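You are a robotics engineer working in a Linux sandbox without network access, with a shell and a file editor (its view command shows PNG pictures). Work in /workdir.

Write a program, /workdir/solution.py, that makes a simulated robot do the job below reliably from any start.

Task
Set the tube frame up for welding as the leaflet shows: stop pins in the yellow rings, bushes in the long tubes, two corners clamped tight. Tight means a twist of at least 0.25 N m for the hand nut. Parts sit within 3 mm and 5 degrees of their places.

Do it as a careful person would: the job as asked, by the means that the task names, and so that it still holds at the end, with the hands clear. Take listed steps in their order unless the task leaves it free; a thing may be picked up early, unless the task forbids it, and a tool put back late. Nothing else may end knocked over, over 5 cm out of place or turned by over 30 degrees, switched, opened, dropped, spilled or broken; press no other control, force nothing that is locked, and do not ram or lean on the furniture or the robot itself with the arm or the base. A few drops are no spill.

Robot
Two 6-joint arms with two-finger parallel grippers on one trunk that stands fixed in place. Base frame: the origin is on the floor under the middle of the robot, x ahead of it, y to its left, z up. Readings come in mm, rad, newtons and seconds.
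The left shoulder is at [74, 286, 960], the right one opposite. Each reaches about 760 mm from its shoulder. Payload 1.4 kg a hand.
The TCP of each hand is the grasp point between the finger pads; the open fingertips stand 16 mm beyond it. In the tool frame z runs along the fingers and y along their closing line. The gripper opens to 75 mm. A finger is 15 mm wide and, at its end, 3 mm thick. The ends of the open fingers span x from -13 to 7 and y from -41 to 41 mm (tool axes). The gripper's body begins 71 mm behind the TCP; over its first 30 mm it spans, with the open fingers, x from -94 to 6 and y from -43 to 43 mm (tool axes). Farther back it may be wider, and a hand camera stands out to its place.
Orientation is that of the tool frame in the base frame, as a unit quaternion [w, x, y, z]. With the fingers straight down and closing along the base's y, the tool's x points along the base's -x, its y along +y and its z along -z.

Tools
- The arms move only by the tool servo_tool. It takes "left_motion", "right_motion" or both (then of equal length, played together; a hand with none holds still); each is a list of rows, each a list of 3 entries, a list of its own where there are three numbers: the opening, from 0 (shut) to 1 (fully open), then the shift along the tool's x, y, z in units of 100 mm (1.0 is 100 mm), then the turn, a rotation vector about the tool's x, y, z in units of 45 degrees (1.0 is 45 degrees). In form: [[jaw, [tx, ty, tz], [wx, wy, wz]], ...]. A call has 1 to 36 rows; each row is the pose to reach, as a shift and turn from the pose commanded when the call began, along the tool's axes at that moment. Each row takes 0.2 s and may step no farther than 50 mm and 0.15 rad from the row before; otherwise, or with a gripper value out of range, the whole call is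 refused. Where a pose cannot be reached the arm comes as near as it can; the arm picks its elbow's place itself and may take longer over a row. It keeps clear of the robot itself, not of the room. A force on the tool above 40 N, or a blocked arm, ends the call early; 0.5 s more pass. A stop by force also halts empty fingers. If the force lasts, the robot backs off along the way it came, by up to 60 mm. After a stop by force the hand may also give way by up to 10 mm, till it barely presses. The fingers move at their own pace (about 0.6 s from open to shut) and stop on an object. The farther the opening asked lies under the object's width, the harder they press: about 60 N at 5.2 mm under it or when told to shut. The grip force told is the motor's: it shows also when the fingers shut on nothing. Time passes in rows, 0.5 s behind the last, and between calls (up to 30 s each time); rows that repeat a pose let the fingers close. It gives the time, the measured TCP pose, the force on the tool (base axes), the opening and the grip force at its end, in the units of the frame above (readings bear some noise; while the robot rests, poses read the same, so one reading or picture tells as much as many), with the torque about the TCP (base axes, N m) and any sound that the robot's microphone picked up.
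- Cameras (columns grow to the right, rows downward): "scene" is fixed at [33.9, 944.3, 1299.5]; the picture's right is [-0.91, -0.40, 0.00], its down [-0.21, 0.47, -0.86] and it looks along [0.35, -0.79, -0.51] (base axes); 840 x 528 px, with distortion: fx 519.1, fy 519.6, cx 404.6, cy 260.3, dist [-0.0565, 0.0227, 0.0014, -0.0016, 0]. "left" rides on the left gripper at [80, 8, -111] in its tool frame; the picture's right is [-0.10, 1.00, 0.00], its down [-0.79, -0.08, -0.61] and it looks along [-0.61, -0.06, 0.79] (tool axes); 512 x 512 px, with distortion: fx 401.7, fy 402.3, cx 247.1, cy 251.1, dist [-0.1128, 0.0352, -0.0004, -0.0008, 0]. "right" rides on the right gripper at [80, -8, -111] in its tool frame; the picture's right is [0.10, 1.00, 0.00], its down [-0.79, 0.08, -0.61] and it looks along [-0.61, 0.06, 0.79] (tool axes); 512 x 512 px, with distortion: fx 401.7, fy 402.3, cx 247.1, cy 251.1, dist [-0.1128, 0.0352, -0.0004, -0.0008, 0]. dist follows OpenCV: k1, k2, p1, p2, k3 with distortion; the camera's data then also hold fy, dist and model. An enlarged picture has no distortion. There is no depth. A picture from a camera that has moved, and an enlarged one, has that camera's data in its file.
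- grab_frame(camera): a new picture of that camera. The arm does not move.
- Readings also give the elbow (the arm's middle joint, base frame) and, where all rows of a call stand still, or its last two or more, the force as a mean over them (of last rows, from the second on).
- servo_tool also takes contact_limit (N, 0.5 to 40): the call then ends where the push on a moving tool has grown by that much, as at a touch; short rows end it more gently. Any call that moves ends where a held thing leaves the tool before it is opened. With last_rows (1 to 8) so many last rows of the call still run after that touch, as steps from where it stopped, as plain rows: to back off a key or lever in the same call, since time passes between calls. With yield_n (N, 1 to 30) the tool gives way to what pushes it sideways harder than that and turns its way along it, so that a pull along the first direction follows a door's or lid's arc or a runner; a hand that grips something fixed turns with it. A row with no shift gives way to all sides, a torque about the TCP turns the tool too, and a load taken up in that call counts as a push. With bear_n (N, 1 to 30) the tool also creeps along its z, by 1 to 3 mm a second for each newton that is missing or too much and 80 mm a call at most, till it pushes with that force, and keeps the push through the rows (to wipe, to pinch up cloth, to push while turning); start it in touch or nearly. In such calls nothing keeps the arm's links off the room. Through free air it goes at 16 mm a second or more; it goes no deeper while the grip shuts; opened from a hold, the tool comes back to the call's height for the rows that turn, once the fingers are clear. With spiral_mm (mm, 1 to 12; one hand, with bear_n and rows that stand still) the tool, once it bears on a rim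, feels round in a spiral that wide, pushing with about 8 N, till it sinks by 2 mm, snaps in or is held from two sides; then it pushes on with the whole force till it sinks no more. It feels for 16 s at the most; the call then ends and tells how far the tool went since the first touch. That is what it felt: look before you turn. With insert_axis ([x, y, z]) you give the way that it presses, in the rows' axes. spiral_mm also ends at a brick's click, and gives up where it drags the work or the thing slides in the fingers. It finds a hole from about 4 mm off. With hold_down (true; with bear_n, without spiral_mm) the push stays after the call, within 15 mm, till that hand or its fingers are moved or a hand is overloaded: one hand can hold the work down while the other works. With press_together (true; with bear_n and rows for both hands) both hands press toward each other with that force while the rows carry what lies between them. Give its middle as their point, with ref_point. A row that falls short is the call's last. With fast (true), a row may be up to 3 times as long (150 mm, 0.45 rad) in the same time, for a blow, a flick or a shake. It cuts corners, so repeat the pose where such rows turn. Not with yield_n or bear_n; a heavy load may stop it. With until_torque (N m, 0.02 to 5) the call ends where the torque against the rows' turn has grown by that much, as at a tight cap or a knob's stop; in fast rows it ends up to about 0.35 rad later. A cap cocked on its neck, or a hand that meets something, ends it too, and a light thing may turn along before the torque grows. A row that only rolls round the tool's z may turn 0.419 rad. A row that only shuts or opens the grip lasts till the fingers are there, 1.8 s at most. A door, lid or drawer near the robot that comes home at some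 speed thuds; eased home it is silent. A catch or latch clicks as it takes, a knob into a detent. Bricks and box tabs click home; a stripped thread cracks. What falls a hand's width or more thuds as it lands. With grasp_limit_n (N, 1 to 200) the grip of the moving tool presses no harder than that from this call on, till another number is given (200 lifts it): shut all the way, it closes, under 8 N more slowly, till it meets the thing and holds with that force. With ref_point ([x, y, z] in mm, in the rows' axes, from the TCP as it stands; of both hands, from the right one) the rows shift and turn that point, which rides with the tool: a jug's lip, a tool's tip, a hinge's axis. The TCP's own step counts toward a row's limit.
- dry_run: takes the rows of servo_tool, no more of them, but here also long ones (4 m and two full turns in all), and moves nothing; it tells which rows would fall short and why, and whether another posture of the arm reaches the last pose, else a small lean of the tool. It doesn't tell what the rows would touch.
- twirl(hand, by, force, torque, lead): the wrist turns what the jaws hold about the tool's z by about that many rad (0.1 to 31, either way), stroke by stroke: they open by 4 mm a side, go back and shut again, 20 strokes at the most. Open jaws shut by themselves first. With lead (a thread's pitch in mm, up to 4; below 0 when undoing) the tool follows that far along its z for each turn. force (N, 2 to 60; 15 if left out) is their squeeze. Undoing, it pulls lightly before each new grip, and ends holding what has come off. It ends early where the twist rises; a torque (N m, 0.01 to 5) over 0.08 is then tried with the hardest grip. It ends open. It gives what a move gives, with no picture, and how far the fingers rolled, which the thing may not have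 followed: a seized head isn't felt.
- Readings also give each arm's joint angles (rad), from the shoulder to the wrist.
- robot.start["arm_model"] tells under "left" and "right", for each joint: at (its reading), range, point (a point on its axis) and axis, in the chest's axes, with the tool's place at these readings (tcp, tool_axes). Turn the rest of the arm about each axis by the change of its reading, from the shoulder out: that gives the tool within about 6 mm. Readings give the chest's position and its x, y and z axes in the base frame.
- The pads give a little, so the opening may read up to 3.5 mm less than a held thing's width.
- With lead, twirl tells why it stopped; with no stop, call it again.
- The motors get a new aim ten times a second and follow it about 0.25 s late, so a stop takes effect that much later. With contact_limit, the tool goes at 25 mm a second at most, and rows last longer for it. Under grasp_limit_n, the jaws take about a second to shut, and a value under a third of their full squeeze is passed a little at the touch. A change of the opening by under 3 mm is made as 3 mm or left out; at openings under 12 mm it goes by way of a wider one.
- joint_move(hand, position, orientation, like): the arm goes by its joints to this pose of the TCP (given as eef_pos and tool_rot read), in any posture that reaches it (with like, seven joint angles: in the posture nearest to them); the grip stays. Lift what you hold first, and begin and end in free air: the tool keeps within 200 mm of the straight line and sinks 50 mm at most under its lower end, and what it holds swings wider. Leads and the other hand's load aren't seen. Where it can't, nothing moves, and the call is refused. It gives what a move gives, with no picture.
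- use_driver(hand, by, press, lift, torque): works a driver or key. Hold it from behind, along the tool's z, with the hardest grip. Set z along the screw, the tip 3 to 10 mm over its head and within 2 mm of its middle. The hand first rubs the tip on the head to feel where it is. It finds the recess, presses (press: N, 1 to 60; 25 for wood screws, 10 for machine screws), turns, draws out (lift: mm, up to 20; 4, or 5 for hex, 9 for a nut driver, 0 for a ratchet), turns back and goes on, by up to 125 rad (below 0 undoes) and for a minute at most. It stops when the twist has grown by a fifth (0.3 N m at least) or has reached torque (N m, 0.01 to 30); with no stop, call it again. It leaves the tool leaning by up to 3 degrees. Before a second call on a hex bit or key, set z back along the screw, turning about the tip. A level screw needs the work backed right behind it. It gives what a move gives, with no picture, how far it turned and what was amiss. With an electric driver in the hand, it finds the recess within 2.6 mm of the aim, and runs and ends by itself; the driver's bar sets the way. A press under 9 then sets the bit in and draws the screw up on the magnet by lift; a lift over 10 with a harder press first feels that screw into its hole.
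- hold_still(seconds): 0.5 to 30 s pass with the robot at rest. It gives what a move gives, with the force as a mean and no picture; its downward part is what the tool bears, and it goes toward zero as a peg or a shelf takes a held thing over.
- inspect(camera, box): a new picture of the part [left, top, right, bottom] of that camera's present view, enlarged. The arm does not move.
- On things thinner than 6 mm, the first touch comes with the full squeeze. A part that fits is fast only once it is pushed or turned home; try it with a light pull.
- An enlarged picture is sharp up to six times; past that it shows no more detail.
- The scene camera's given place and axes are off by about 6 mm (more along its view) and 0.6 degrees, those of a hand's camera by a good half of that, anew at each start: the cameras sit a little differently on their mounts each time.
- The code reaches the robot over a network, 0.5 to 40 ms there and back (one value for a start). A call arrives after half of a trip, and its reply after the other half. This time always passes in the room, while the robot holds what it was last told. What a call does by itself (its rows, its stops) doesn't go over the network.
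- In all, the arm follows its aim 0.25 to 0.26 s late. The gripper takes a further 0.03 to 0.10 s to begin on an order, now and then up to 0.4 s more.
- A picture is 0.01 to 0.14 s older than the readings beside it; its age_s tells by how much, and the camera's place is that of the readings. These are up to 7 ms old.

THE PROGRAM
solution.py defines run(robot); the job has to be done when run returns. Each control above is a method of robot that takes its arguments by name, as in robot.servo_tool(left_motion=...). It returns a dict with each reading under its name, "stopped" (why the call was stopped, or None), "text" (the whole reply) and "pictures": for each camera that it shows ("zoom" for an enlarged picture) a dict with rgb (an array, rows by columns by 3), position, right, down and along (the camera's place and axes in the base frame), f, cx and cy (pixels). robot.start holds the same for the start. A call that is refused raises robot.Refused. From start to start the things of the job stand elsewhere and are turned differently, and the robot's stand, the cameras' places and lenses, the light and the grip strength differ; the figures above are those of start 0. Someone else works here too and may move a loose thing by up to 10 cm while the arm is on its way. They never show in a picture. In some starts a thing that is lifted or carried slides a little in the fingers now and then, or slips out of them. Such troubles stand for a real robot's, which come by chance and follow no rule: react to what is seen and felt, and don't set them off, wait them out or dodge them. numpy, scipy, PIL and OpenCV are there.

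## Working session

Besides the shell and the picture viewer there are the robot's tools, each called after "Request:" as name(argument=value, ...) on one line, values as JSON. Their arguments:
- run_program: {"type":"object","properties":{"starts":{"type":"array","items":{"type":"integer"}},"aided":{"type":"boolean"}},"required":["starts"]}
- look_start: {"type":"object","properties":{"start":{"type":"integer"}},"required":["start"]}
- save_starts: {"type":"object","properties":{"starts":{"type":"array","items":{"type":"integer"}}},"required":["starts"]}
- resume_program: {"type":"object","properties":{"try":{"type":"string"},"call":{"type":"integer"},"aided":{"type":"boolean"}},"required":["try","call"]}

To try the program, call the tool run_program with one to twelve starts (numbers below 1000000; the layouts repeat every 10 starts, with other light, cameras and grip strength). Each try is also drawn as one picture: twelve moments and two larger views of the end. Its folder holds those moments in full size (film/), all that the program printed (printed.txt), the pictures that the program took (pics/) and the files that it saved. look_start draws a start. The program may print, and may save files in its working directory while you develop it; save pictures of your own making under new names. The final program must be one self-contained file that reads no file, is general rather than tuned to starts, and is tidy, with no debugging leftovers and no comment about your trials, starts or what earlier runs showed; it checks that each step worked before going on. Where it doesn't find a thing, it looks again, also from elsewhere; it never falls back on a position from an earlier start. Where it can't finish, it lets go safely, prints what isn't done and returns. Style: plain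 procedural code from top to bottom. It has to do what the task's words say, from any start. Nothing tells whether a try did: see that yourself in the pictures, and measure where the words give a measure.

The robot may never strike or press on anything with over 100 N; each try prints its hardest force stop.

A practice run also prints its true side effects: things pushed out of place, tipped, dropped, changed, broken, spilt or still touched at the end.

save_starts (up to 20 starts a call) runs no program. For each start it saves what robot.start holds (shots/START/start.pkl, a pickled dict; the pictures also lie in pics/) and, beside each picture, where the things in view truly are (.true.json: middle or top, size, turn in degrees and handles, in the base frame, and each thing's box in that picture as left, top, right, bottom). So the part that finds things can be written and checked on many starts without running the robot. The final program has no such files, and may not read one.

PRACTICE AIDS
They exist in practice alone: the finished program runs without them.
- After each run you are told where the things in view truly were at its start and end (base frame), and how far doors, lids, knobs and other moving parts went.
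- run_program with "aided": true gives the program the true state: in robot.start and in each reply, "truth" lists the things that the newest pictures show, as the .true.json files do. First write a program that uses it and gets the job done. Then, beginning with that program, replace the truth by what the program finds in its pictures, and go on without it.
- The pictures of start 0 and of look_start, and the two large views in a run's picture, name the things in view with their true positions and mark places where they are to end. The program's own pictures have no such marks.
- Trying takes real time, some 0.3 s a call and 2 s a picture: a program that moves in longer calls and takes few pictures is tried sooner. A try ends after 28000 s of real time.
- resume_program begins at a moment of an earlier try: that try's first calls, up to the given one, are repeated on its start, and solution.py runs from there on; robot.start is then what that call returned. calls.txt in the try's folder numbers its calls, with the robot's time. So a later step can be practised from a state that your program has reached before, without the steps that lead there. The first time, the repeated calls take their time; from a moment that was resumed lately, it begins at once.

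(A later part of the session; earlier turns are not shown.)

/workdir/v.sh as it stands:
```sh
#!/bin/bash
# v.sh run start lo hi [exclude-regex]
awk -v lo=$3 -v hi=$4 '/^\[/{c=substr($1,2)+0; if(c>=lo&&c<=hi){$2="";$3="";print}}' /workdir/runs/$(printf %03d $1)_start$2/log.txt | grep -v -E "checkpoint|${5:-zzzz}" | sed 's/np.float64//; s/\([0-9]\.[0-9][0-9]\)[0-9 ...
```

Request:
run_program(starts=[80,81,82,83,84,85,86,87,88,89])

```text
start 80: the program ran to its end; ended at 1806 s after 964 calls; force stops 0; side effects: none; picture: runs/026_start80/film.png
truly, at the start (base frame, mm): stop pin middle [313.0, -107.0, 760.0], turned 51.0 degrees; stop pin middle [700.0, -170.0, 760.0], turned -135.0 degrees; stop pin middle [505.0, -374.0, 760.0], turned 91.0 degrees; stop pin middle [496.0, -248.0, 760.0], turned -127.0 degrees; stop pin middle [686.0, -276.0, 760.0], turned -146.0 degrees; stop pin middle [398.0, -315.0, 760.0], turned 119.0 degrees; stop pin middle [555.0, -397.0, 752.0], turned 180.0 degrees; stop pin middle [667.0, -241.0, 752.0], turned 90.0 degrees; long tube middle [477.0, 293.0, 752.0], turned 0.0 degrees; long tube middle [588.0, 356.0, 752.0], turned 5.0 degrees; short tube middle [378.0, 566.0, 752.0], turned -14.0 degrees; short tube middle [575.0, 445.0, 752.0], turned -11.0 degrees; bronze bush middle [624.0, -454.0, 759.0], turned 106.0 degrees; clamp bar middle [490.0, -158.0, 747.0], turned -106.0 degrees; thick washer middle [740.0, -375.0, 744.0], turned -96.0 degrees; bronze bush middle [642.0, -334.0, 751.0], turned 84.0 degrees
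truly, at the end (base frame, mm): stop pin middle [380.0, 0.0, 775.0], turned 171.0 degrees; stop pin middle [380.0, 200.0, 775.0], turned -120.0 degrees; stop pin middle [430.0, -50.0, 775.0], turned -168.0 degrees; stop pin middle [430.0, 250.0, 775.0], turned -85.0 degrees; stop pin middle [580.0, 200.0, 775.0], turned 179.0 degrees; stop pin middle [530.0, 250.0, 775.0], turned 11.0 degrees; long tube middle [555.0, 100.0, 786.0], turned 90.0 degrees; long tube middle [405.0, 99.0, 786.0], turned -90.0 degrees; short tube middle [480.0, 225.0, 786.0], turned -179.0 degrees; short tube middle [479.0, -26.0, 786.0], turned 0.0 degrees; bronze bush middle [404.0, 99.0, 794.0], turned 125.0 degrees; clamp bar middle [530.0, 0.0, 806.0], turned -135.0 degrees; bronze bush middle [555.0, 100.0, 794.0], turned 96.0 degrees; clamp bar middle [430.0, 201.0, 806.0], turned 45.0 degrees; hand nut middle [430.0, 200.0, 837.0], turned 78.0 degrees; hand nut middle [530.0, 0.0, 837.0], turned 36.0 degrees

start 81: the program ran to its end; ended at 1629 s after 914 calls; force stops 0; side effects: none; picture: runs/026_start81/film.png
truly, at the start (base frame, mm): stop pin middle [541.0, -132.0, 760.0], turned -175.0 degrees; stop pin middle [216.0, -325.0, 760.0], turned -23.0 degrees; stop pin middle [246.0, -605.0, 760.0], turned -60.0 degrees; stop pin middle [360.0, -517.0, 760.0], turned 117.0 degrees; stop pin middle [393.0, -661.0, 760.0], turned -72.0 degrees; stop pin middle [545.0, -694.0, 760.0], turned -104.0 degrees; stop pin middle [310.0, -542.0, 760.0], turned -137.0 degrees; stop pin middle [396.0, -530.0, 752.0], turned 111.0 degrees; long tube middle [414.0, 91.0, 752.0], turned 180.0 degrees; long tube middle [380.0, 19.0, 752.0], turned -5.0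 degrees; short tube middle [440.0, 312.0, 752.0], turned -137.0 degrees; short tube middle [500.0, 167.0, 752.0], turned -21.0 degrees; bronze bush middle [597.0, -565.0, 759.0], turned -21.0 degrees; clamp bar middle [434.0, -753.0, 747.0], turned -110.0 degrees; thick washer middle [337.0, -719.0, 744.0], turned -161.0 degrees; bronze bush middle [301.0, -398.0, 759.0], turned -28.0 degrees
truly, at the end (base frame, mm): stop pin middle [480.0, -100.0, 775.0], turned 5.0 degrees; stop pin middle [280.0, -100.0, 775.0], turned -42.0 degrees; stop pin middle [280.0, -300.0, 775.0], turned 20.0 degrees; stop pin middle [330.0, -350.0, 775.0], turned 177.0 degrees; stop pin middle [480.0, -300.0, 775.0], turned -2.0 degrees; stop pin middle [430.0, -50.0, 775.0], turned -64.0 degrees; stop pin middle [430.0, -350.0, 775.0], turned 13.0 degrees; stop pin middle [330.0, -50.0, 775.0], turned -93.0 degrees; long tube middle [456.0, -201.0, 786.0], turned 90.0 degrees; long tube middle [305.0, -199.0, 786.0], turned -90.0 degrees; short tube middle [380.0, -75.0, 786.0], turned 180.0 degrees; short tube middle [379.0, -326.0, 786.0], turned 0.0 degrees; bronze bush middle [456.0, -201.0, 794.0], turned 117.0 degrees; clamp bar middle [329.0, -100.0, 806.0], turned -135.0 degrees; thick washer middle [330.0, -100.0, 817.0], turned 44.0 degrees; bronze bush middle [305.0, -199.0, 794.0], turned 72.0 degrees

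start 82: the program ran to its end; ended at 1499 s after 919 calls; force stops 0; side effects: none; picture: runs/026_start82/film.png
truly, at the start (base frame, mm): stop pin middle [509.0, -140.0, 760.0], turned 172.0 degrees; stop pin middle [340.0, -217.0, 760.0], turned 169.0 degrees; stop pin middle [490.0, -321.0, 760.0], turned -172.0 degrees; stop pin middle [441.0, -304.0, 760.0], turned 7.0 degrees; stop pin middle [481.0, -388.0, 760.0], turned 37.0 degrees; stop pin middle [700.0, -324.0, 760.0], turned 19.0 degrees; stop pin middle [782.0, -404.0, 752.0], turned -12.0 degrees; stop pin middle [464.0, -218.0, 760.0], turned 141.0 degrees; long tube middle [589.0, 330.0, 752.0], turned 179.0 degrees; long tube middle [506.0, 276.0, 752.0], turned -5.0 degrees; short tube middle [658.0, 474.0, 752.0], turned -177.0 degrees; short tube middle [431.0, 433.0, 752.0], turned 34.0 degrees; bronze bush middle [537.0, -367.0, 759.0], turned 8.0 degrees; clamp bar middle [571.0, -502.0, 747.0], turned -80.0 degrees; thick washer middle [473.0, -447.0, 744.0], turned 20.0 degrees; bronze bush middle [520.0, -275.0, 759.0], turned -34.0 degrees
truly, at the end (base frame, mm): stop pin middle [430.0, -50.0, 775.0], turned 50.0 degrees; stop pin middle [580.0, -100.0, 775.0], turned -53.0 degrees; stop pin middle [430.0, 150.0, 775.0], turned 117.0 degrees; stop pin middle [630.0, -50.0, 775.0], turned 137.0 degrees; stop pin middle [480.0, 200.0, 775.0], turned 58.0 degrees; stop pin middle [630.0, 150.0, 775.0], turned 101.0 degrees; stop pin middle [480.0, -100.0, 775.0], turned 31.0 degrees; long tube middle [606.0, 49.0, 786.0], turned 90.0 degrees; long tube middle [454.0, 49.0, 786.0], turned -90.0 degrees; short tube middle [530.0, 174.0, 786.0], turned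 -180.0 degrees; short tube middle [529.0, -75.0, 786.0], turned 0.0 degrees; bronze bush middle [606.0, 49.0, 794.0], turned 127.0 degrees; clamp bar middle [480.0, 150.0, 806.0], turned 45.0 degrees; thick washer middle [580.0, -50.0, 817.0], turned -25.0 degrees; bronze bush middle [454.0, 49.0, 794.0], turned -174.0 degrees; clamp bar middle [580.0, -50.0, 806.0], turned 44.0 degrees
Not done: 1 of 2 of the kind washer are not set.
Not done: 2 of 2 of the kind nut are not set.

start 83: the program ran to its end; ended at 1796 s after 993 calls; force stops 0; side effects: none; picture: runs/026_start83/film.png
truly, at the start (base frame, mm): stop pin middle [448.0, -357.0, 760.0], turned -162.0 degrees; stop pin middle [510.0, -303.0, 760.0], turned -128.0 degrees; stop pin middle [674.0, 5.0, 752.0], turned -41.0 degrees; stop pin middle [652.0, -94.0, 760.0], turned -24.0 degrees; stop pin middle [311.0, -222.0, 760.0], turned 37.0 degrees; stop pin middle [534.0, -395.0, 752.0], turned 87.0 degrees; stop pin middle [697.0, -362.0, 760.0], turned 70.0 degrees; stop pin middle [359.0, -209.0, 760.0], turned 72.0 degrees; long tube middle [459.0, 391.0, 752.0], turned -179.0 degrees; long tube middle [526.0, 315.0, 752.0], turned 2.0 degrees; short tube middle [551.0, 597.0, 752.0], turned -61.0 degrees; short tube middle [367.0, 445.0, 752.0], turned 0.0 degrees; bronze bush middle [754.0, -277.0, 759.0], turned 136.0 degrees; clamp bar middle [714.0, -190.0, 747.0], turned -99.0 degrees; thick washer middle [642.0, -39.0, 744.0], turned 34.0 degrees; bronze bush middle [697.0, -414.0, 759.0], turned 98.0 degrees
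truly, at the end (base frame, mm): stop pin middle [380.0, 200.0, 775.0], turned -2.0 degrees; stop pin middle [580.0, 200.0, 775.0], turned 179.0 degrees; stop pin middle [580.0, 0.0, 775.0], turned -44.0 degrees; stop pin middle [380.0, 0.0, 775.0], turned -82.0 degrees; stop pin middle [530.0, 250.0, 775.0], turned -155.0 degrees; stop pin middle [430.0, 250.0, 775.0], turned 130.0 degrees; stop pin middle [430.0, -50.0, 775.0], turned -49.0 degrees; long tube middle [556.0, 101.0, 786.0], turned 90.0 degrees; long tube middle [406.0, 100.0, 786.0], turned -90.0 degrees; short tube middle [481.0, 225.0, 786.0], turned -180.0 degrees; short tube middle [481.0, -26.0, 786.0], turned 0.0 degrees; bronze bush middle [556.0, 101.0, 794.0], turned 166.0 degrees; clamp bar middle [430.0, 200.0, 806.0], turned -135.0 degrees; thick washer middle [530.0, 1.0, 817.0], turned 59.0 degrees; bronze bush middle [406.0, 100.0, 794.0], turned 107.0 degrees; clamp bar middle [530.0, -1.0, 806.0], turned 45.0 degrees

start 84: the program ran to its end; ended at 1847 s after 1106 calls; force stops 0; side effects: none; picture: runs/026_start84/film.png
truly, at the start (base frame, mm): stop pin middle [331.0, -110.0, 760.0], turned 149.0 degrees; stop pin middle [457.0, -152.0, 760.0], turned -166.0 degrees; stop pin middle [731.0, -215.0, 760.0], turned 78.0 degrees; stop pin middle [502.0, -226.0, 760.0], turned 99.0 degrees; stop pin middle [381.0, -185.0, 760.0], turned 133.0 degrees; stop pin middle [391.0, -318.0, 760.0], turned 66.0 degrees; stop pin middle [725.0, -298.0, 760.0], turned 126.0 degrees; stop pin middle [741.0, -395.0, 760.0], turned -59.0 degrees; long tube middle [522.0, 345.0, 752.0], turned -178.0 degrees; long tube middle [492.0, 292.0, 752.0], turned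 -3.0 degrees; short tube middle [618.0, 530.0, 752.0], turned 142.0 degrees; short tube middle [569.0, 428.0, 752.0], turned 177.0 degrees; bronze bush middle [501.0, -319.0, 759.0], turned -170.0 degrees; clamp bar middle [593.0, -466.0, 747.0], turned 178.0 degrees; thick washer middle [357.0, -304.0, 744.0], turned -52.0 degrees; bronze bush middle [475.0, -391.0, 759.0], turned 107.0 degrees
truly, at the end (base frame, mm): stop pin middle [430.0, -50.0, 775.0], turned 147.0 degrees; stop pin middle [480.0, -100.0, 775.0], turned 104.0 degrees; stop pin middle [580.0, 200.0, 775.0], turned 88.0 degrees; stop pin middle [580.0, -100.0, 775.0], turned 148.0 degrees; stop pin middle [430.0, 150.0, 775.0], turned -166.0 degrees; stop pin middle [630.0, -50.0, 775.0], turned -14.0 degrees; stop pin middle [480.0, 200.0, 775.0], turned 146.0 degrees; stop pin middle [630.0, 150.0, 775.0], turned -101.0 degrees; long tube middle [606.0, 50.0, 786.0], turned 90.0 degrees; long tube middle [454.0, 51.0, 786.0], turned -90.0 degrees; short tube middle [532.0, -76.0, 786.0], turned 0.0 degrees; short tube middle [530.0, 175.0, 786.0], turned -180.0 degrees; bronze bush middle [455.0, 51.0, 794.0], turned 140.0 degrees; clamp bar middle [480.0, 151.0, 806.0], turned -135.0 degrees; thick washer middle [480.0, 150.0, 817.0], turned 84.0 degrees; bronze bush middle [606.0, 50.0, 794.0], turned -123.0 degrees

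start 85: the program ran to its end; ended at 2018 s after 1096 calls; force stops 0; side effects: none; picture: runs/026_start85/film.png
truly, at the start (base frame, mm): stop pin middle [449.0, -218.0, 760.0], turned -72.0 degrees; stop pin middle [333.0, -377.0, 760.0], turned -75.0 degrees; stop pin middle [345.0, -235.0, 760.0], turned -64.0 degrees; stop pin middle [633.0, -187.0, 760.0], turned 34.0 degrees; stop pin middle [499.0, -239.0, 771.0], turned -79.0 degrees; stop pin middle [493.0, -440.0, 760.0], turned 39.0 degrees; stop pin middle [446.0, -139.0, 760.0], turned 104.0 degrees; stop pin middle [281.0, -167.0, 760.0], turned 87.0 degrees; long tube middle [406.0, 398.0, 752.0], turned -178.0 degrees; long tube middle [405.0, 298.0, 752.0], turned -1.0 degrees; short tube middle [360.0, 624.0, 752.0], turned 68.0 degrees; short tube middle [325.0, 488.0, 752.0], turned 14.0 degrees; bronze bush middle [295.0, -293.0, 759.0], turned -103.0 degrees; clamp bar middle [270.0, -43.0, 747.0], turned 114.0 degrees; thick washer middle [408.0, -298.0, 744.0], turned -156.0 degrees; bronze bush middle [492.0, -101.0, 751.0], turned 151.0 degrees
truly, at the end (base frame, mm): stop pin middle [380.0, 251.0, 775.0], turned 104.0 degrees; stop pin middle [330.0, 200.0, 775.0], turned 55.0 degrees; stop pin middle [530.0, 200.0, 775.0], turned 64.0 degrees; stop pin middle [530.0, 0.0, 775.0], turned 1.0 degrees; stop pin middle [480.0, 251.0, 775.0], turned -55.0 degrees; stop pin middle [330.0, 0.0, 775.0], turned 157.0 degrees; long tube middle [505.0, 100.0, 786.0], turned 90.0 degrees; long tube middle [354.0, 99.0, 786.0], turned -90.0 degrees; short tube middle [431.0, 226.0, 786.0], turned -180.0 degrees; bronze bush middle [354.0, 98.0, 794.0],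 turned 57.0 degrees; clamp bar middle [380.0, 200.0, 806.0], turned -134.0 degrees; bronze bush middle [505.0, 100.0, 794.0], turned -123.0 degrees; clamp bar middle [479.0, 0.0, 806.0], turned 45.0 degrees; hand nut middle [480.0, 0.0, 837.0], turned -180.0 degrees; hand nut middle [380.0, 200.0, 837.0], turned -49.0 degrees

start 86: the program ran to its end; ended at 2133 s after 1200 calls; force stops 0; side effects: none; picture: runs/026_start86/film.png
truly, at the start (base frame, mm): stop pin middle [638.0, 63.0, 760.0], turned -24.0 degrees; stop pin middle [554.0, -98.0, 760.0], turned 65.0 degrees; stop pin middle [392.0, -213.0, 760.0], turned -82.0 degrees; stop pin middle [385.0, -296.0, 760.0], turned 139.0 degrees; stop pin middle [415.0, -132.0, 760.0], turned 97.0 degrees; stop pin middle [451.0, -289.0, 760.0], turned 95.0 degrees; stop pin middle [650.0, -195.0, 760.0], turned 143.0 degrees; stop pin middle [658.0, -419.0, 760.0], turned -109.0 degrees; long tube middle [519.0, 406.0, 752.0], turned 175.0 degrees; long tube middle [524.0, 316.0, 752.0], turned 2.0 degrees; short tube middle [525.0, 623.0, 752.0], turned 81.0 degrees; short tube middle [456.0, 477.0, 752.0], turned -5.0 degrees; bronze bush middle [540.0, -435.0, 759.0], turned 66.0 degrees; clamp bar middle [322.0, -9.0, 747.0], turned -88.0 degrees; thick washer middle [420.0, -375.0, 744.0], turned 135.0 degrees; bronze bush middle [296.0, -100.0, 759.0], turned -104.0 degrees
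truly, at the end (base frame, mm): stop pin middle [530.0, 250.0, 775.0], turned -11.0 degrees; stop pin middle [380.0, 200.0, 775.0], turned 35.0 degrees; stop pin middle [380.0, 0.0, 775.0], turned 8.0 degrees; stop pin middle [580.0, 200.0, 775.0], turned -131.0 degrees; stop pin middle [430.0, -50.0, 775.0], turned -34.0 degrees; stop pin middle [430.0, 250.0, 775.0], turned -178.0 degrees; stop pin middle [580.0, 0.0, 775.0], turned -101.0 degrees; long tube middle [555.0, 100.0, 786.0], turned 90.0 degrees; long tube middle [404.0, 99.0, 786.0], turned -90.0 degrees; short tube middle [480.0, 226.0, 786.0], turned -180.0 degrees; short tube middle [481.0, -25.0, 786.0], turned 0.0 degrees; bronze bush middle [555.0, 99.0, 794.0], turned -171.0 degrees; clamp bar middle [430.0, 201.0, 806.0], turned 45.0 degrees; thick washer middle [430.0, 200.0, 817.0], turned 123.0 degrees; bronze bush middle [405.0, 99.0, 794.0], turned -144.0 degrees; clamp bar middle [530.0, 0.0, 806.0], turned 47.0 degrees

start 87: the program ran to its end; ended at 1970 s after 1127 calls; force stops 0; side effects: none; picture: runs/026_start87/film.png
truly, at the start (base frame, mm): stop pin middle [247.0, -394.0, 760.0], turned -19.0 degrees; stop pin middle [356.0, -661.0, 760.0], turned -71.0 degrees; stop pin middle [534.0, -337.0, 760.0], turned 28.0 degrees; stop pin middle [514.0, -714.0, 760.0], turned -91.0 degrees; stop pin middle [562.0, -536.0, 760.0], turned 0.0 degrees; stop pin middle [292.0, -533.0, 760.0], turned 142.0 degrees; stop pin middle [459.0, -719.0, 760.0], turned -111.0 degrees; stop pin middle [291.0, -603.0, 760.0], turned 104.0 degrees; long tube middle [404.0, 310.0, 752.0], turned 176.0 degrees; long tube middle [401.0, 30.0, 752.0], turned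 8.0 degrees; short tube middle [394.0, 229.0, 752.0], turned -172.0 degrees; short tube middle [522.0, 139.0, 752.0], turned -156.0 degrees; bronze bush middle [586.0, -475.0, 759.0], turned -78.0 degrees; clamp bar middle [397.0, -446.0, 747.0], turned 79.0 degrees; thick washer middle [651.0, -578.0, 744.0], turned -103.0 degrees; bronze bush middle [256.0, -474.0, 759.0], turned -100.0 degrees
truly, at the end (base frame, mm): stop pin middle [330.0, -350.0, 775.0], turned -89.0 degrees; stop pin middle [280.0, -100.0, 775.0], turned 79.0 degrees; stop pin middle [480.0, -300.0, 775.0], turned -21.0 degrees; stop pin middle [330.0, -50.0, 775.0], turned 39.0 degrees; stop pin middle [480.0, -100.0, 775.0], turned 33.0 degrees; stop pin middle [430.0, -350.0, 775.0], turned -127.0 degrees; stop pin middle [430.0, -50.0, 775.0], turned -92.0 degrees; stop pin middle [280.0, -300.0, 775.0], turned -75.0 degrees; long tube middle [305.0, -199.0, 786.0], turned -90.0 degrees; long tube middle [456.0, -200.0, 786.0], turned 90.0 degrees; short tube middle [381.0, -325.0, 786.0], turned 0.0 degrees; short tube middle [381.0, -75.0, 786.0], turned -180.0 degrees; bronze bush middle [455.0, -200.0, 794.0], turned -58.0 degrees; clamp bar middle [431.0, -300.0, 806.0], turned -134.0 degrees; thick washer middle [330.0, -100.0, 817.0], turned -9.0 degrees; bronze bush middle [305.0, -199.0, 794.0], turned -101.0 degrees

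start 88: the program ran to its end; ended at 1776 s after 941 calls; force stops 0; side effects: none; picture: runs/026_start88/film.png
truly, at the start (base frame, mm): stop pin middle [372.0, -256.0, 760.0], turned -11.0 degrees; stop pin middle [425.0, -102.0, 760.0], turned -160.0 degrees; stop pin middle [314.0, -175.0, 760.0], turned -16.0 degrees; stop pin middle [447.0, -381.0, 760.0], turned -17.0 degrees; stop pin middle [403.0, -302.0, 760.0], turned -80.0 degrees; stop pin middle [301.0, -341.0, 760.0], turned -153.0 degrees; stop pin middle [514.0, -281.0, 760.0], turned -29.0 degrees; stop pin middle [697.0, -244.0, 760.0], turned -164.0 degrees; long tube middle [599.0, 395.0, 752.0], turned -179.0 degrees; long tube middle [400.0, 322.0, 752.0], turned 172.0 degrees; short tube middle [547.0, 581.0, 752.0], turned -53.0 degrees; short tube middle [374.0, 471.0, 752.0], turned 0.0 degrees; bronze bush middle [753.0, -398.0, 759.0], turned -97.0 degrees; clamp bar middle [473.0, -197.0, 747.0], turned -87.0 degrees; thick washer middle [318.0, -386.0, 744.0], turned 25.0 degrees; bronze bush middle [428.0, -217.0, 759.0], turned 9.0 degrees
truly, at the end (base frame, mm): stop pin middle [380.0, 200.0, 775.0], turned 99.0 degrees; stop pin middle [380.0, 0.0, 775.0], turned -146.0 degrees; stop pin middle [430.0, 250.0, 775.0], turned -77.0 degrees; stop pin middle [580.0, 0.0, 775.0], turned -170.0 degrees; stop pin middle [580.0, 200.0, 775.0], turned -54.0 degrees; stop pin middle [530.0, -50.0, 775.0], turned -29.0 degrees; stop pin middle [530.0, 250.0, 775.0], turned -170.0 degrees; long tube middle [406.0, 102.0, 786.0], turned -90.0 degrees; long tube middle [556.0, 100.0, 786.0], turned 90.0 degrees; short tube middle [482.0, 226.0, 786.0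], turned -180.0 degrees; short tube middle [479.0, -25.0, 786.0], turned 0.0 degrees; bronze bush middle [320.0, 232.0, 759.0], turned 63.0 degrees; clamp bar middle [473.0, -197.0, 747.0], turned -87.0 degrees; thick washer middle [318.0, -386.0, 744.0], turned 25.0 degrees; bronze bush middle [406.0, 103.0, 794.0], turned 29.0 degrees; clamp bar middle [561.0, -455.0, 747.0], turned 147.0 degrees
Not done: a short tube sits 3.5 mm off its place.
Not done: 1 of 2 of the kind bush are not set.
Not done: 2 of 2 of the kind bar are not set.
Not done: 2 of 2 of the kind washer are not set.
Not done: 2 of 2 of the kind nut are not set.

start 89: the program ran to its end; ended at 1910 s after 1113 calls; force stops 0; side effects: none; picture: runs/026_start89/film.png
truly, at the start (base frame, mm): stop pin middle [520.0, -458.0, 760.0], turned 2.0 degrees; stop pin middle [496.0, -189.0, 760.0], turned 128.0 degrees; stop pin middle [489.0, -412.0, 760.0], turned 50.0 degrees; stop pin middle [472.0, -352.0, 760.0], turned 117.0 degrees; stop pin middle [342.0, -142.0, 760.0], turned -132.0 degrees; stop pin middle [595.0, -461.0, 760.0], turned -125.0 degrees; stop pin middle [615.0, -142.0, 760.0], turned 91.0 degrees; stop pin middle [536.0, -375.0, 752.0], turned 90.0 degrees; long tube middle [532.0, 359.0, 752.0], turned -5.0 degrees; long tube middle [544.0, 271.0, 752.0], turned -7.0 degrees; short tube middle [571.0, 510.0, 752.0], turned -76.0 degrees; short tube middle [398.0, 521.0, 752.0], turned 90.0 degrees; bronze bush middle [680.0, -78.0, 759.0], turned 126.0 degrees; clamp bar middle [756.0, -348.0, 747.0], turned 6.0 degrees; thick washer middle [371.0, -277.0, 744.0], turned -162.0 degrees; bronze bush middle [612.0, -511.0, 759.0], turned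 -166.0 degrees
truly, at the end (base frame, mm): stop pin middle [480.0, 201.0, 775.0], turned -39.0 degrees; stop pin middle [480.0, -100.0, 775.0], turned 34.0 degrees; stop pin middle [430.0, 150.0, 775.0], turned -150.0 degrees; stop pin middle [430.0, -50.0, 775.0], turned 101.0 degrees; stop pin middle [630.0, -50.0, 775.0], turned -166.0 degrees; stop pin middle [630.0, 151.0, 775.0], turned 11.0 degrees; stop pin middle [580.0, 201.0, 775.0], turned -141.0 degrees; long tube middle [606.0, 51.0, 786.0], turned 90.0 degrees; long tube middle [455.0, 50.0, 786.0], turned -90.0 degrees; short tube middle [531.0, 176.0, 786.0], turned -180.0 degrees; short tube middle [530.0, -75.0, 786.0], turned 0.0 degrees; bronze bush middle [606.0, 51.0, 794.0], turned 136.0 degrees; clamp bar middle [580.0, -49.0, 806.0], turned 45.0 degrees; thick washer middle [581.0, -50.0, 817.0], turned 132.0 degrees; bronze bush middle [455.0, 50.0, 794.0], turned -137.0 degrees; clamp bar middle [480.0, 150.0, 806.0], turned -135.0 degrees
```

```bash
cd /workdir; grep -c MISHAP runs/026_start*/log.txt; grep -h "BUG" runs/026_start*/log.txt; ./v.sh 26 82 600 1000 'dip|pushed|sight|grip|closed|trim|settled|shove' 200 | tail -50
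```

```text
runs/026_start80/log.txt:0
runs/026_start81/log.txt:1
runs/026_start82/log.txt:0
runs/026_start83/log.txt:0
runs/026_start84/log.txt:0
runs/026_start85/log.txt:4
runs/026_start86/log.txt:4
runs/026_start87/log.txt:3
runs/026_start88/log.txt:2
runs/026_start89/log.txt:1
[623 INSPECT long tube 0.99 [75.89 -0.78 12.48] -90.13 0.98 0.14
[623 INSPECT short tube 0.97 [ -0.41 124.46 12.49] 0.05 0.93 0.05
[623 INSPECT short tube 0.86 [ 1.19 -125.79 12.59] 179.99 1.29 0.01
[623 MOVE bar [-156.57 -416.85 -27. ] [ 50. -100.] right 1.8 [29/0>29/0 gaps [8, 5]]
[625 seen bar 1.0 [-0. -0. -0.37] [-0.49 -0.31 0.63]
[642 PUT bar 0.92 [-0. 0. -0.2] [-0.53 -1.02 0.31]
[642 MOVE bar [ 42.41 -552.5 -27. ] [-50. 100.] right 2.4 [38/0>38/0 gaps [8, 8]]
[644 seen bar 0.98 [-0. -0. 0.06] [-1.22 -0.27 -0.66]
[665 PUT bar 0.92 [ 0. 0. -0.37] [ 0.75 -0.16 0.13]
[677 INSPECT long tube 0.97 [-75.62 -1.46 12.5 ] 89.97 1.49 0.03
[677 INSPECT long tube 0.97 [75.93 -0.48 12.42] -90.14 0.79 0.14
[677 INSPECT short tube 0.89 [ -0.09 124.45 12.49] 0.04 0.86 0.04
[677 INSPECT short tube 0.85 [ 1.98 -126. 12.58] 179.95 2.11 0.05
[677 INSPECT bar 0.89 [ 49.94 -100.74 32.04] 44.7 0.74 0.3
[677 INSPECT bar 0.88 [-49.55 99.67 32. ] 44.81 0.56 0.19
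[677 NUDGE short tube right [18.42 -0. 8.93] [8]
[681 seen short tube 0.97 [-0. 0. -0.] [-1.17 0.06 0.16]
[684 wanted [-1.98 0.7 ] 0.05
[713 INSPECT long tube 0.93 [-75.83 -0.87 12.5 ] 89.98 1.02 0.03
[713 INSPECT long tube 0.98 [75.95 -0.85 12.41] -90.19 1.07 0.19
[713 INSPECT short tube 0.89 [ -0.39 124.52 12.49] 0.04 0.88 0.04
[713 INSPECT short tube 0.89 [ -0.29 -124.66 12.5 ] -179.86 0.7 0.14
[713 INSPECT bar 0.88 [ 49.76 -99.53 32.11] 43.78 0.54 1.22
[713 INSPECT bar 0.9 [-49.62 99.67 32.01] 44.97 0.51 0.03
[713 MOVE washer [ -55.83 -497.17 -29.5 ] [ 50. -100.] right 1.3 [29/0>30/0 gaps [8, 8]]
[717 seen washer 1.02 [ 0. -0. -0.] [-1.42 0.81 -0.9 ]
[733 PUT washer 0.94 [-0. -0. 0.] [-0.74 -0.75 0.37]
[733 DRAG washer [ 263.25 -405.35 -29.5 ] [-0. -0. 1.] right 20.58 18.33 8.1 [-11.29 -64.01 0. ] [ 0. 60. -90.]
[735 seen washer 1.04 [ 0. -0. -0.] [-0.01 -0.02 -0.64]
[742 touch [-1.62 0.15 -0.34 -0.01 0.1 -0.43] [-0.08 0.56 0.32 -0.36 0.28 0.1 ]
[743 drawn [-0.88 -8.29 3.11] [-0.84 -0.7 1.17 0.39 1. -0.14]
[754 REVIEWED 3 {'washer': 0} [('washer', (0.94), array([ 257., -461., -30.]), array([-0., 0., 1.]))]
[754 DRAGGED [ 257.2 -460.62 -29.5 -0. -0. 0. 1. ] [ 251.97 -469.37 -29.5 -0. -0. -0. 1. ]
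[754 DRAG washer [ 257.2 -460.62 -29.5 ] [-0. 0. 1.] right 20.4 16.56 8.1 [-30.78 -84.57 0. ] [ 0. 60. -60.]
[758 seen washer 1.05 [0. 0. 0.] [ 4.23 -1.85 -1.16]
[761 touch [ 1.84 -1.63 6.83 0.59 -0.62 0.19] [-0.04 0.89 -0.18 0.12 -0.03 -0.38]
[762 drawn [-1.54 -9.58 2.87] [-0.72 -1.02 1.58 0.27 1.81 -0.05]
[772 REVIEWED 3 {'washer': 0} [('washer', (0.85), array([ 258., -528., -30.]), array([-0., -0., 1.]))]
[772 DRAGGED [ 258.33 -527.98 -29.5 -0. -0. -0. 1. ] [ 226.42 -545.19 -29.5 -0. -0. 0. 1. ]
[772 DRAG washer [ 258.33 -527.98 -29.5 ] [-0. -0. 1.] right 24.85 22.1 8.1 [ -0. -25. 0.] [ 0. 60. -90.]
[774 seen washer 1.03 [ 0. -0. -0.] [ 2.12 -0.36 -0.33]
[778 touch [-0.03 -0.36 1.39 -0.19 0.04 -0.01] [-0.09 0.48 0.66 -1.26 0.15 -0.08]
[779 drawn [ 0.47 -3.71 4.02] [-0.57 0.21 1.96 -0.39 0.51 -0.19]
[790 REVIEWED 3 {'washer': 0} [('washer', (0.89), array([ 259., -547., -30.]), array([-0., -0., 1.]))]
[790 DRAGGED [ 259.08 -547.17 -29.5 0. -0. -0. 1. ] [ 258.33 -552.98 -29.5 -0. -0. -0. 1. ]
[790 SEARCH washer [array([ 259.08, -547.17, -29.5 ])]
[817 SEARCH washer [array([ 257.75, -548.09, -29.5 ])]
[843 SEARCH washer [array([ 258.76, -550.43, -29.5 ])]
[875 SEARCH washer [array([ 257.33, -549.29, -29.5 ])]
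[919 memory 330 cpu 127.35 real 1986.28
```

```bash
cd /workdir; ./v.sh 26 88 440 1000 'dip|pushed|sight|grip|closed|trim|settled|shove' 170 | tail -90
```

```text
[696 seen bush 0.91 [0. 0. 0.] [ 1.06 0.19 -1.77]
[699 touch [-1.65 -0.11 -1.74 -0.04 0.3 0.35] [ 0.11 0.79 -0.29 -0.04 0.02 0.02]
[700 drawn [-1.06 0.79 -0.99] [ 0.48 1.17 -0.77 0.19 -0.55 0.4 ]
[709 REVIEWED 3 {'bush': 0} [('bush', (0.95), array([ 19., -257., -15.]), array([ 0., 0., -1.]))]
[709 DRAGGED [ 19.15 -256.59 -15. 0. 0. 0. -1. ] [ 18.71 -250.75 -15. 0. 0. -0. -1. ]
[709 DRAG bush [ 19.15 -256.59 -15. ] [ 0. 0. -1.] right 104.6 104.5 14 [-15.39 42.29 0. ] [ 280. 10. -105.]
[711 seen bush 0.99 [0. 0. 0.] [ 1.25 0.3 -2.13]
[714 touch [ 0.69 -0.63 2.36 0.21 -0.17 0.26] [-0.15 0.91 0.13 -0.32 -0.23 0.09]
[715 drawn [-1.09 0.33 -1.45] [ 0.42 0.82 -0.21 -0.04 -0.63 0.24]
[723 REVIEWED 3 {'bush': 0} [('bush', (0.96), array([ 6., -219., -15.]), array([ 0., -0., -1.]))]
[723 DRAGGED [ 6.42 -218.9 -15. 0. 0. -0. -1. ] [ 3.75 -214.31 -15. 0. 0. 0. -1. ]
[723 DRAG bush [ 6.42 -218.9 -15. ] [ 0. -0. -1.] right 104.6 104.5 14 [-38.97 22.5 0. ] [ 300. 10. -120.]
[725 seen bush 0.98 [0. 0. 0.] [-0.68 0.08 -2.18]
[727 touch [-0.52 -0.95 0.1 0.25 0.01 -0.08] [-0.19 1.05 -0.44 0.22 -0.45 0.27]
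[728 drawn [-0.15 -0.44 -0.41] [ 0.38 -1. 0.84 -0.66 -0.4 0.22]
[739 REVIEWED 3 {'bush': 0} [('bush', (0.95), array([ -30., -196., -15.]), array([-0., 0., -1.]))]
[739 DRAGGED [ -30.17 -196.27 -15. -0. -0. 0. -1. ] [ -32.55 -196.4 -15. 0. 0. -0. -1. ]
[739 DRAG bush [ -30.17 -196.27 -15. ] [-0. 0. -1.] right 104.6 104.5 14 [-45. 0. 0.] [ 330. 10. -120.]
[743 seen bush 0.95 [ 0. -0. -0.] [-0.3 0.26 -1.37]
[745 touch [ 1.02 -0.16 0.13 -0.42 -0.57 0.05] [ 0.13 0.77 0.29 -0.45 0.46 0.25]
[746 drawn [-1.07 -0.87 0.05] [ 0.38 -0.61 0.44 0.22 -0.22 0.63]
[754 REVIEWED 3 {'bush': 0} [('bush', (0.97), array([ -72., -195., -15.]), array([ 0., -0., -1.]))]
[754 DRAGGED [ -72. -194.71 -15. 0. 0. -0. -1. ] [ -75.17 -196.27 -15. -0. -0. 0. -1. ]
[754 DRAG bush [ -72. -194.71 -15. ] [ 0. -0. -1.] right 104.6 104.5 14 [-45. 0. 0.] [ 330. 10. -120.]
[756 seen bush 0.96 [ 0. -0. -0.] [ 0.6 0.84 -1.12]
[759 touch [-1. -0.52 0.08 -0.38 -0.02 0.14] [-0.08 0.64 0.41 -0.62 -0.13 0.18]
[760 drawn [-0.4 0.91 -0.62] [ 0.43 -0.57 0.5 -0.19 -0.15 0.47]
[770 REVIEWED 3 {'bush': 0} [('bush', (0.95), array([-113., -193., -15.]), array([ 0., 0., -1.]))]
[770 DRAGGED [-112.81 -193.11 -15. 0. 0. 0. -1. ] [-117. -194.71 -15. 0. 0. -0. -1. ]
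[770 DRAG bush [-112.81 -193.11 -15. ] [ 0. 0. -1.] right 104.6 104.5 14 [-44.32 7.81 0. ] [ 320. 10. -120.]
[774 seen bush 0.97 [0. 0. 0.] [ 0.15 0.88 -1.56]
[776 touch [ 0.74 0.93 -0.05 -0.69 -0.64 0.07] [ 0.08 0.76 0.01 -0.14 0.3 0.21]
[777 drawn [ 1.17 -1.03 0.71] [ 0.21 -0.88 0.63 -0.36 -0.35 0.29]
[786 REVIEWED 3 {'bush': 0} [('bush', (0.96), array([-155., -184., -15.]), array([ 0., 0., -1.]))]
[786 DRAGGED [-154.7 -184.13 -15. -0. 0. 0. -1. ] [-157.12 -185.29 -15. 0. 0. 0. -1. ]
[786 DRAG bush [-154.7 -184.13 -15. ] [ 0. 0. -1.] right 104.6 104.5 14 [-45. 0. 0.] [ 350. 10. -105.]
[788 seen bush 0.97 [ 0. -0. 0.] [-0.52 0.23 -1.3 ]
[790 touch [-1.97 -0.17 0.14 -0.28 -0.2 0.42] [-0.03 0.82 0. -0.11 0.59 0.18]
[791 drawn [-1.6 0.88 -0.67] [ 0.41 -0.75 0.83 -0.37 -0.11 0.54]
[799 REVIEWED 3 {'bush': 0} [('bush', (0.96), array([-195., -182., -15.]), array([ 0., 0., -1.]))]
[799 DRAGGED [-194.54 -181.62 -15. -0. 0. 0. -1. ] [-199.7 -184.13 -15. -0. 0. 0. -1. ]
[799 DRAG bush [-194.54 -181.62 -15. ] [ 0. 0. -1.] left 104.6 104.5 14 [-7.81 44.32 0. ] [ 250. 10. -120.]
[803 seen bush 0.99 [ 0. 0. -0.] [ 0.95 -0.58 -1.7 ]
[807 touch [-2.7 2.75 -2.86 -0.42 0.65 -0.03] [ 0.07 0.47 -0.57 0.27 -0.44 -0.25]
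[808 drawn [ 2.02 -4.34 3.8 ] [ 0.24 -1.06 -0.28 0.71 -0.73 0.14]
[826 REVIEWED 5 {'bush': 0} [('bush', (0.8), array([-201., -135., -15.]), array([ 0., -0., -1.]))]
[826 DRAGGED [-201.32 -135.42 -15. -0. 0. -0. -1. ] [-202.36 -137.31 -15. -0. 0. 0. -1. ]
[826 DRAG bush [-201.32 -135.42 -15. ] [ 0. -0. -1.] left 104.6 104.5 14 [34.47 28.93 0. ] [ 190. 10. -120.]
[830 seen bush 0.99 [-0. 0. 0.] [-0.48 -0.44 -1.47]
[835 touch [-6.45 0.84 -3.24 0.24 1.17 -0.31] [ 0.02 0.48 -0.98 0.04 -0.36 -0.2 ]
[836 drawn [ 1.9 -2.73 2.53] [ 0.6 -0.76 -0.97 0.82 -0.61 0.06]
[844 REVIEWED 3 {'bush': 0} [('bush', (0.96), array([-171., -107., -15.]), array([ 0., -0., -1.]))]
[844 DRAGGED [-170.63 -107.31 -15. 0. 0. -0. -1. ] [-166.84 -106.49 -15. -0. 0. -0. -1. ]
[844 DRAG bush [-170.63 -107.31 -15. ] [ 0. -0. -1.] left 104.6 104.5 14 [28.93 34.47 0. ] [ 200. 10. -120.]
[846 seen bush 0.99 [-0. 0. 0.] [-0.03 0.16 -0.82]
[849 touch [-0.66 0.64 -0.15 0.09 -0.06 -0.33] [ 0.27 0.83 -1.15 0.63 0.49 -0.28]
[850 drawn [-0.43 -0.62 0.79] [ 0.42 -0.86 -0.75 0.61 -0.65 0.17]
[861 REVIEWED 3 {'bush': 0} [('bush', (0.94), array([-142., -76., -15.]), array([-0., 0., -1.]))]
[861 DRAGGED [-142.46 -76.32 -15. -0. -0. 0. -1. ] [-141.7 -72.83 -15. 0. 0. -0. -1. ]
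[861 DRAG bush [-142.46 -76.32 -15. ] [-0. 0. -1.] left 104.6 104.5 14 [ 0. 45. 0.] [ 240. 10. -120.]
[865 seen bush 0.99 [-0. 0. 0.] [ 0.31 -0.29 -1.7 ]
[869 touch [-1.76 1.47 0.05 -0.58 0.48 0.06] [-0.01 0.68 -0.91 0.06 -0.22 -0.37]
[870 drawn [ 0.54 -3.08 0.89] [ 0.29 -1.08 -0.04 0.16 -0.25 -0.07]
[881 REVIEWED 3 {'bush': 0} [('bush', (0.95), array([-140., -32., -15.]), array([ 0., -0., -1.]))]
[881 DRAGGED [-140.4 -31.81 -15. 0. 0. -0. -1. ] [-142.46 -31.32 -15. -0. -0. 0. -1. ]
[881 DRAG bush [-140.4 -31.81 -15. ] [ 0. -0. -1.] left 104.6 104.5 14 [ 0. 45. 0.] [ 240. 10. -120.]
[884 seen bush 0.99 [-0. 0. 0.] [ 0.15 -0.44 -0.61]
[887 touch [-1.35 -0.24 0.27 0.37 1.01 -0.34] [-0.13 0.36 -0.63 -0.05 -0.4 -0.38]
[888 drawn [-0.21 0.8 -1. ] [ 0.22 -0.93 -0.06 0.4 -1.27 -0.04]
[896 REVIEWED 3 {'bush': 0} [('bush', (0.95), array([-141., 7., -15.]), array([ 0., 0., -1.]))]
[896 DRAGGED [-141.18 7.07 -15. 0. 0. 0. -1. ] [-140.4 13.19 -15. 0. 0. -0. -1. ]
[896 DRAG bush [-141.18 7.07 -15. ] [ 0. 0. -1.] left 104.6 104.5 14 [-7.81 44.32 0. ] [ 270. 10. -105.]
[898 seen bush 1.0 [0. 0. 0.] [ 0.02 0.09 -1.29]
[900 touch [ 0.3 0.79 -0.82 0.05 0.14 -0.1 ] [ 0.04 0.16 -0.22 0.11 -0.52 -0.81]
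[901 drawn [-0.99 0.99 -0.03] [ 0.27 -1.34 0.52 -0.08 -0.14 -0.21]
[910 REVIEWED 3 {'bush': 0} [('bush', (0.89), array([-147., 47., -15.]), array([ 0., 0., -1.]))]
[910 DRAGGED [-146.83 46.8 -15. -0. 0. 0. -1. ] [-149. 51.39 -15. 0. 0. 0. -1. ]
[910 DRAG bush [-146.83 46.8 -15. ] [ 0. 0. -1.] left 104.6 104.5 14 [-15.39 42.29 0. ] [ 260. 10. -120.]
[912 seen bush 0.99 [-0. 0. 0.] [-0.3 -0.43 -0.98]
[916 touch [ 0.01 0.92 -0.67 0.01 0.76 -0.78] [-0.07 -0.1 0.25 -0.49 0.29 -0.54]
[917 drawn [-0.23 -2.21 0.75] [ 0.14 -1.26 0.44 -0.18 -0.15 -0.22]
[925 REVIEWED 3 {'bush': 0} [('bush', (0.97), array([-160., 88., -15.]), array([ 0., -0., -1.]))]
[925 DRAGGED [-160.21 88.24 -15. -0. 0. -0. -1. ] [-162.22 89.09 -15. -0. 0. 0. -1. ]
[925 DRAG bush [-160.21 88.24 -15. ] [ 0. -0. -1.] left 104.6 104.5 14 [ 0. 45. 0.] [ 240. 10. -120.]
[927 seen bush 0.99 [0. 0. 0.] [-0.39 0.58 -0.71]
[929 touch [ 0.11 0.47 0.05 -0.06 0.09 -0.17] [-0.08 0.11 0.03 -0.24 0.43 -0.81]
[930 drawn [-0.89 -2.1 0.42] [-0.02 -1.08 0.2 0.22 -0.44 -0.2 ]
[938 REVIEWED 3 {'bush': 0} [('bush', (0.97), array([-160., 132., -15.]), array([-0., -0., -1.]))]
[938 DRAGGED [-160.05 131.54 -15. -0. -0. -0. -1. ] [-160.21 133.24 -15. -0. 0. -0. -1. ]
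[941 memory 331 cpu 216.52 real 2295.11
```

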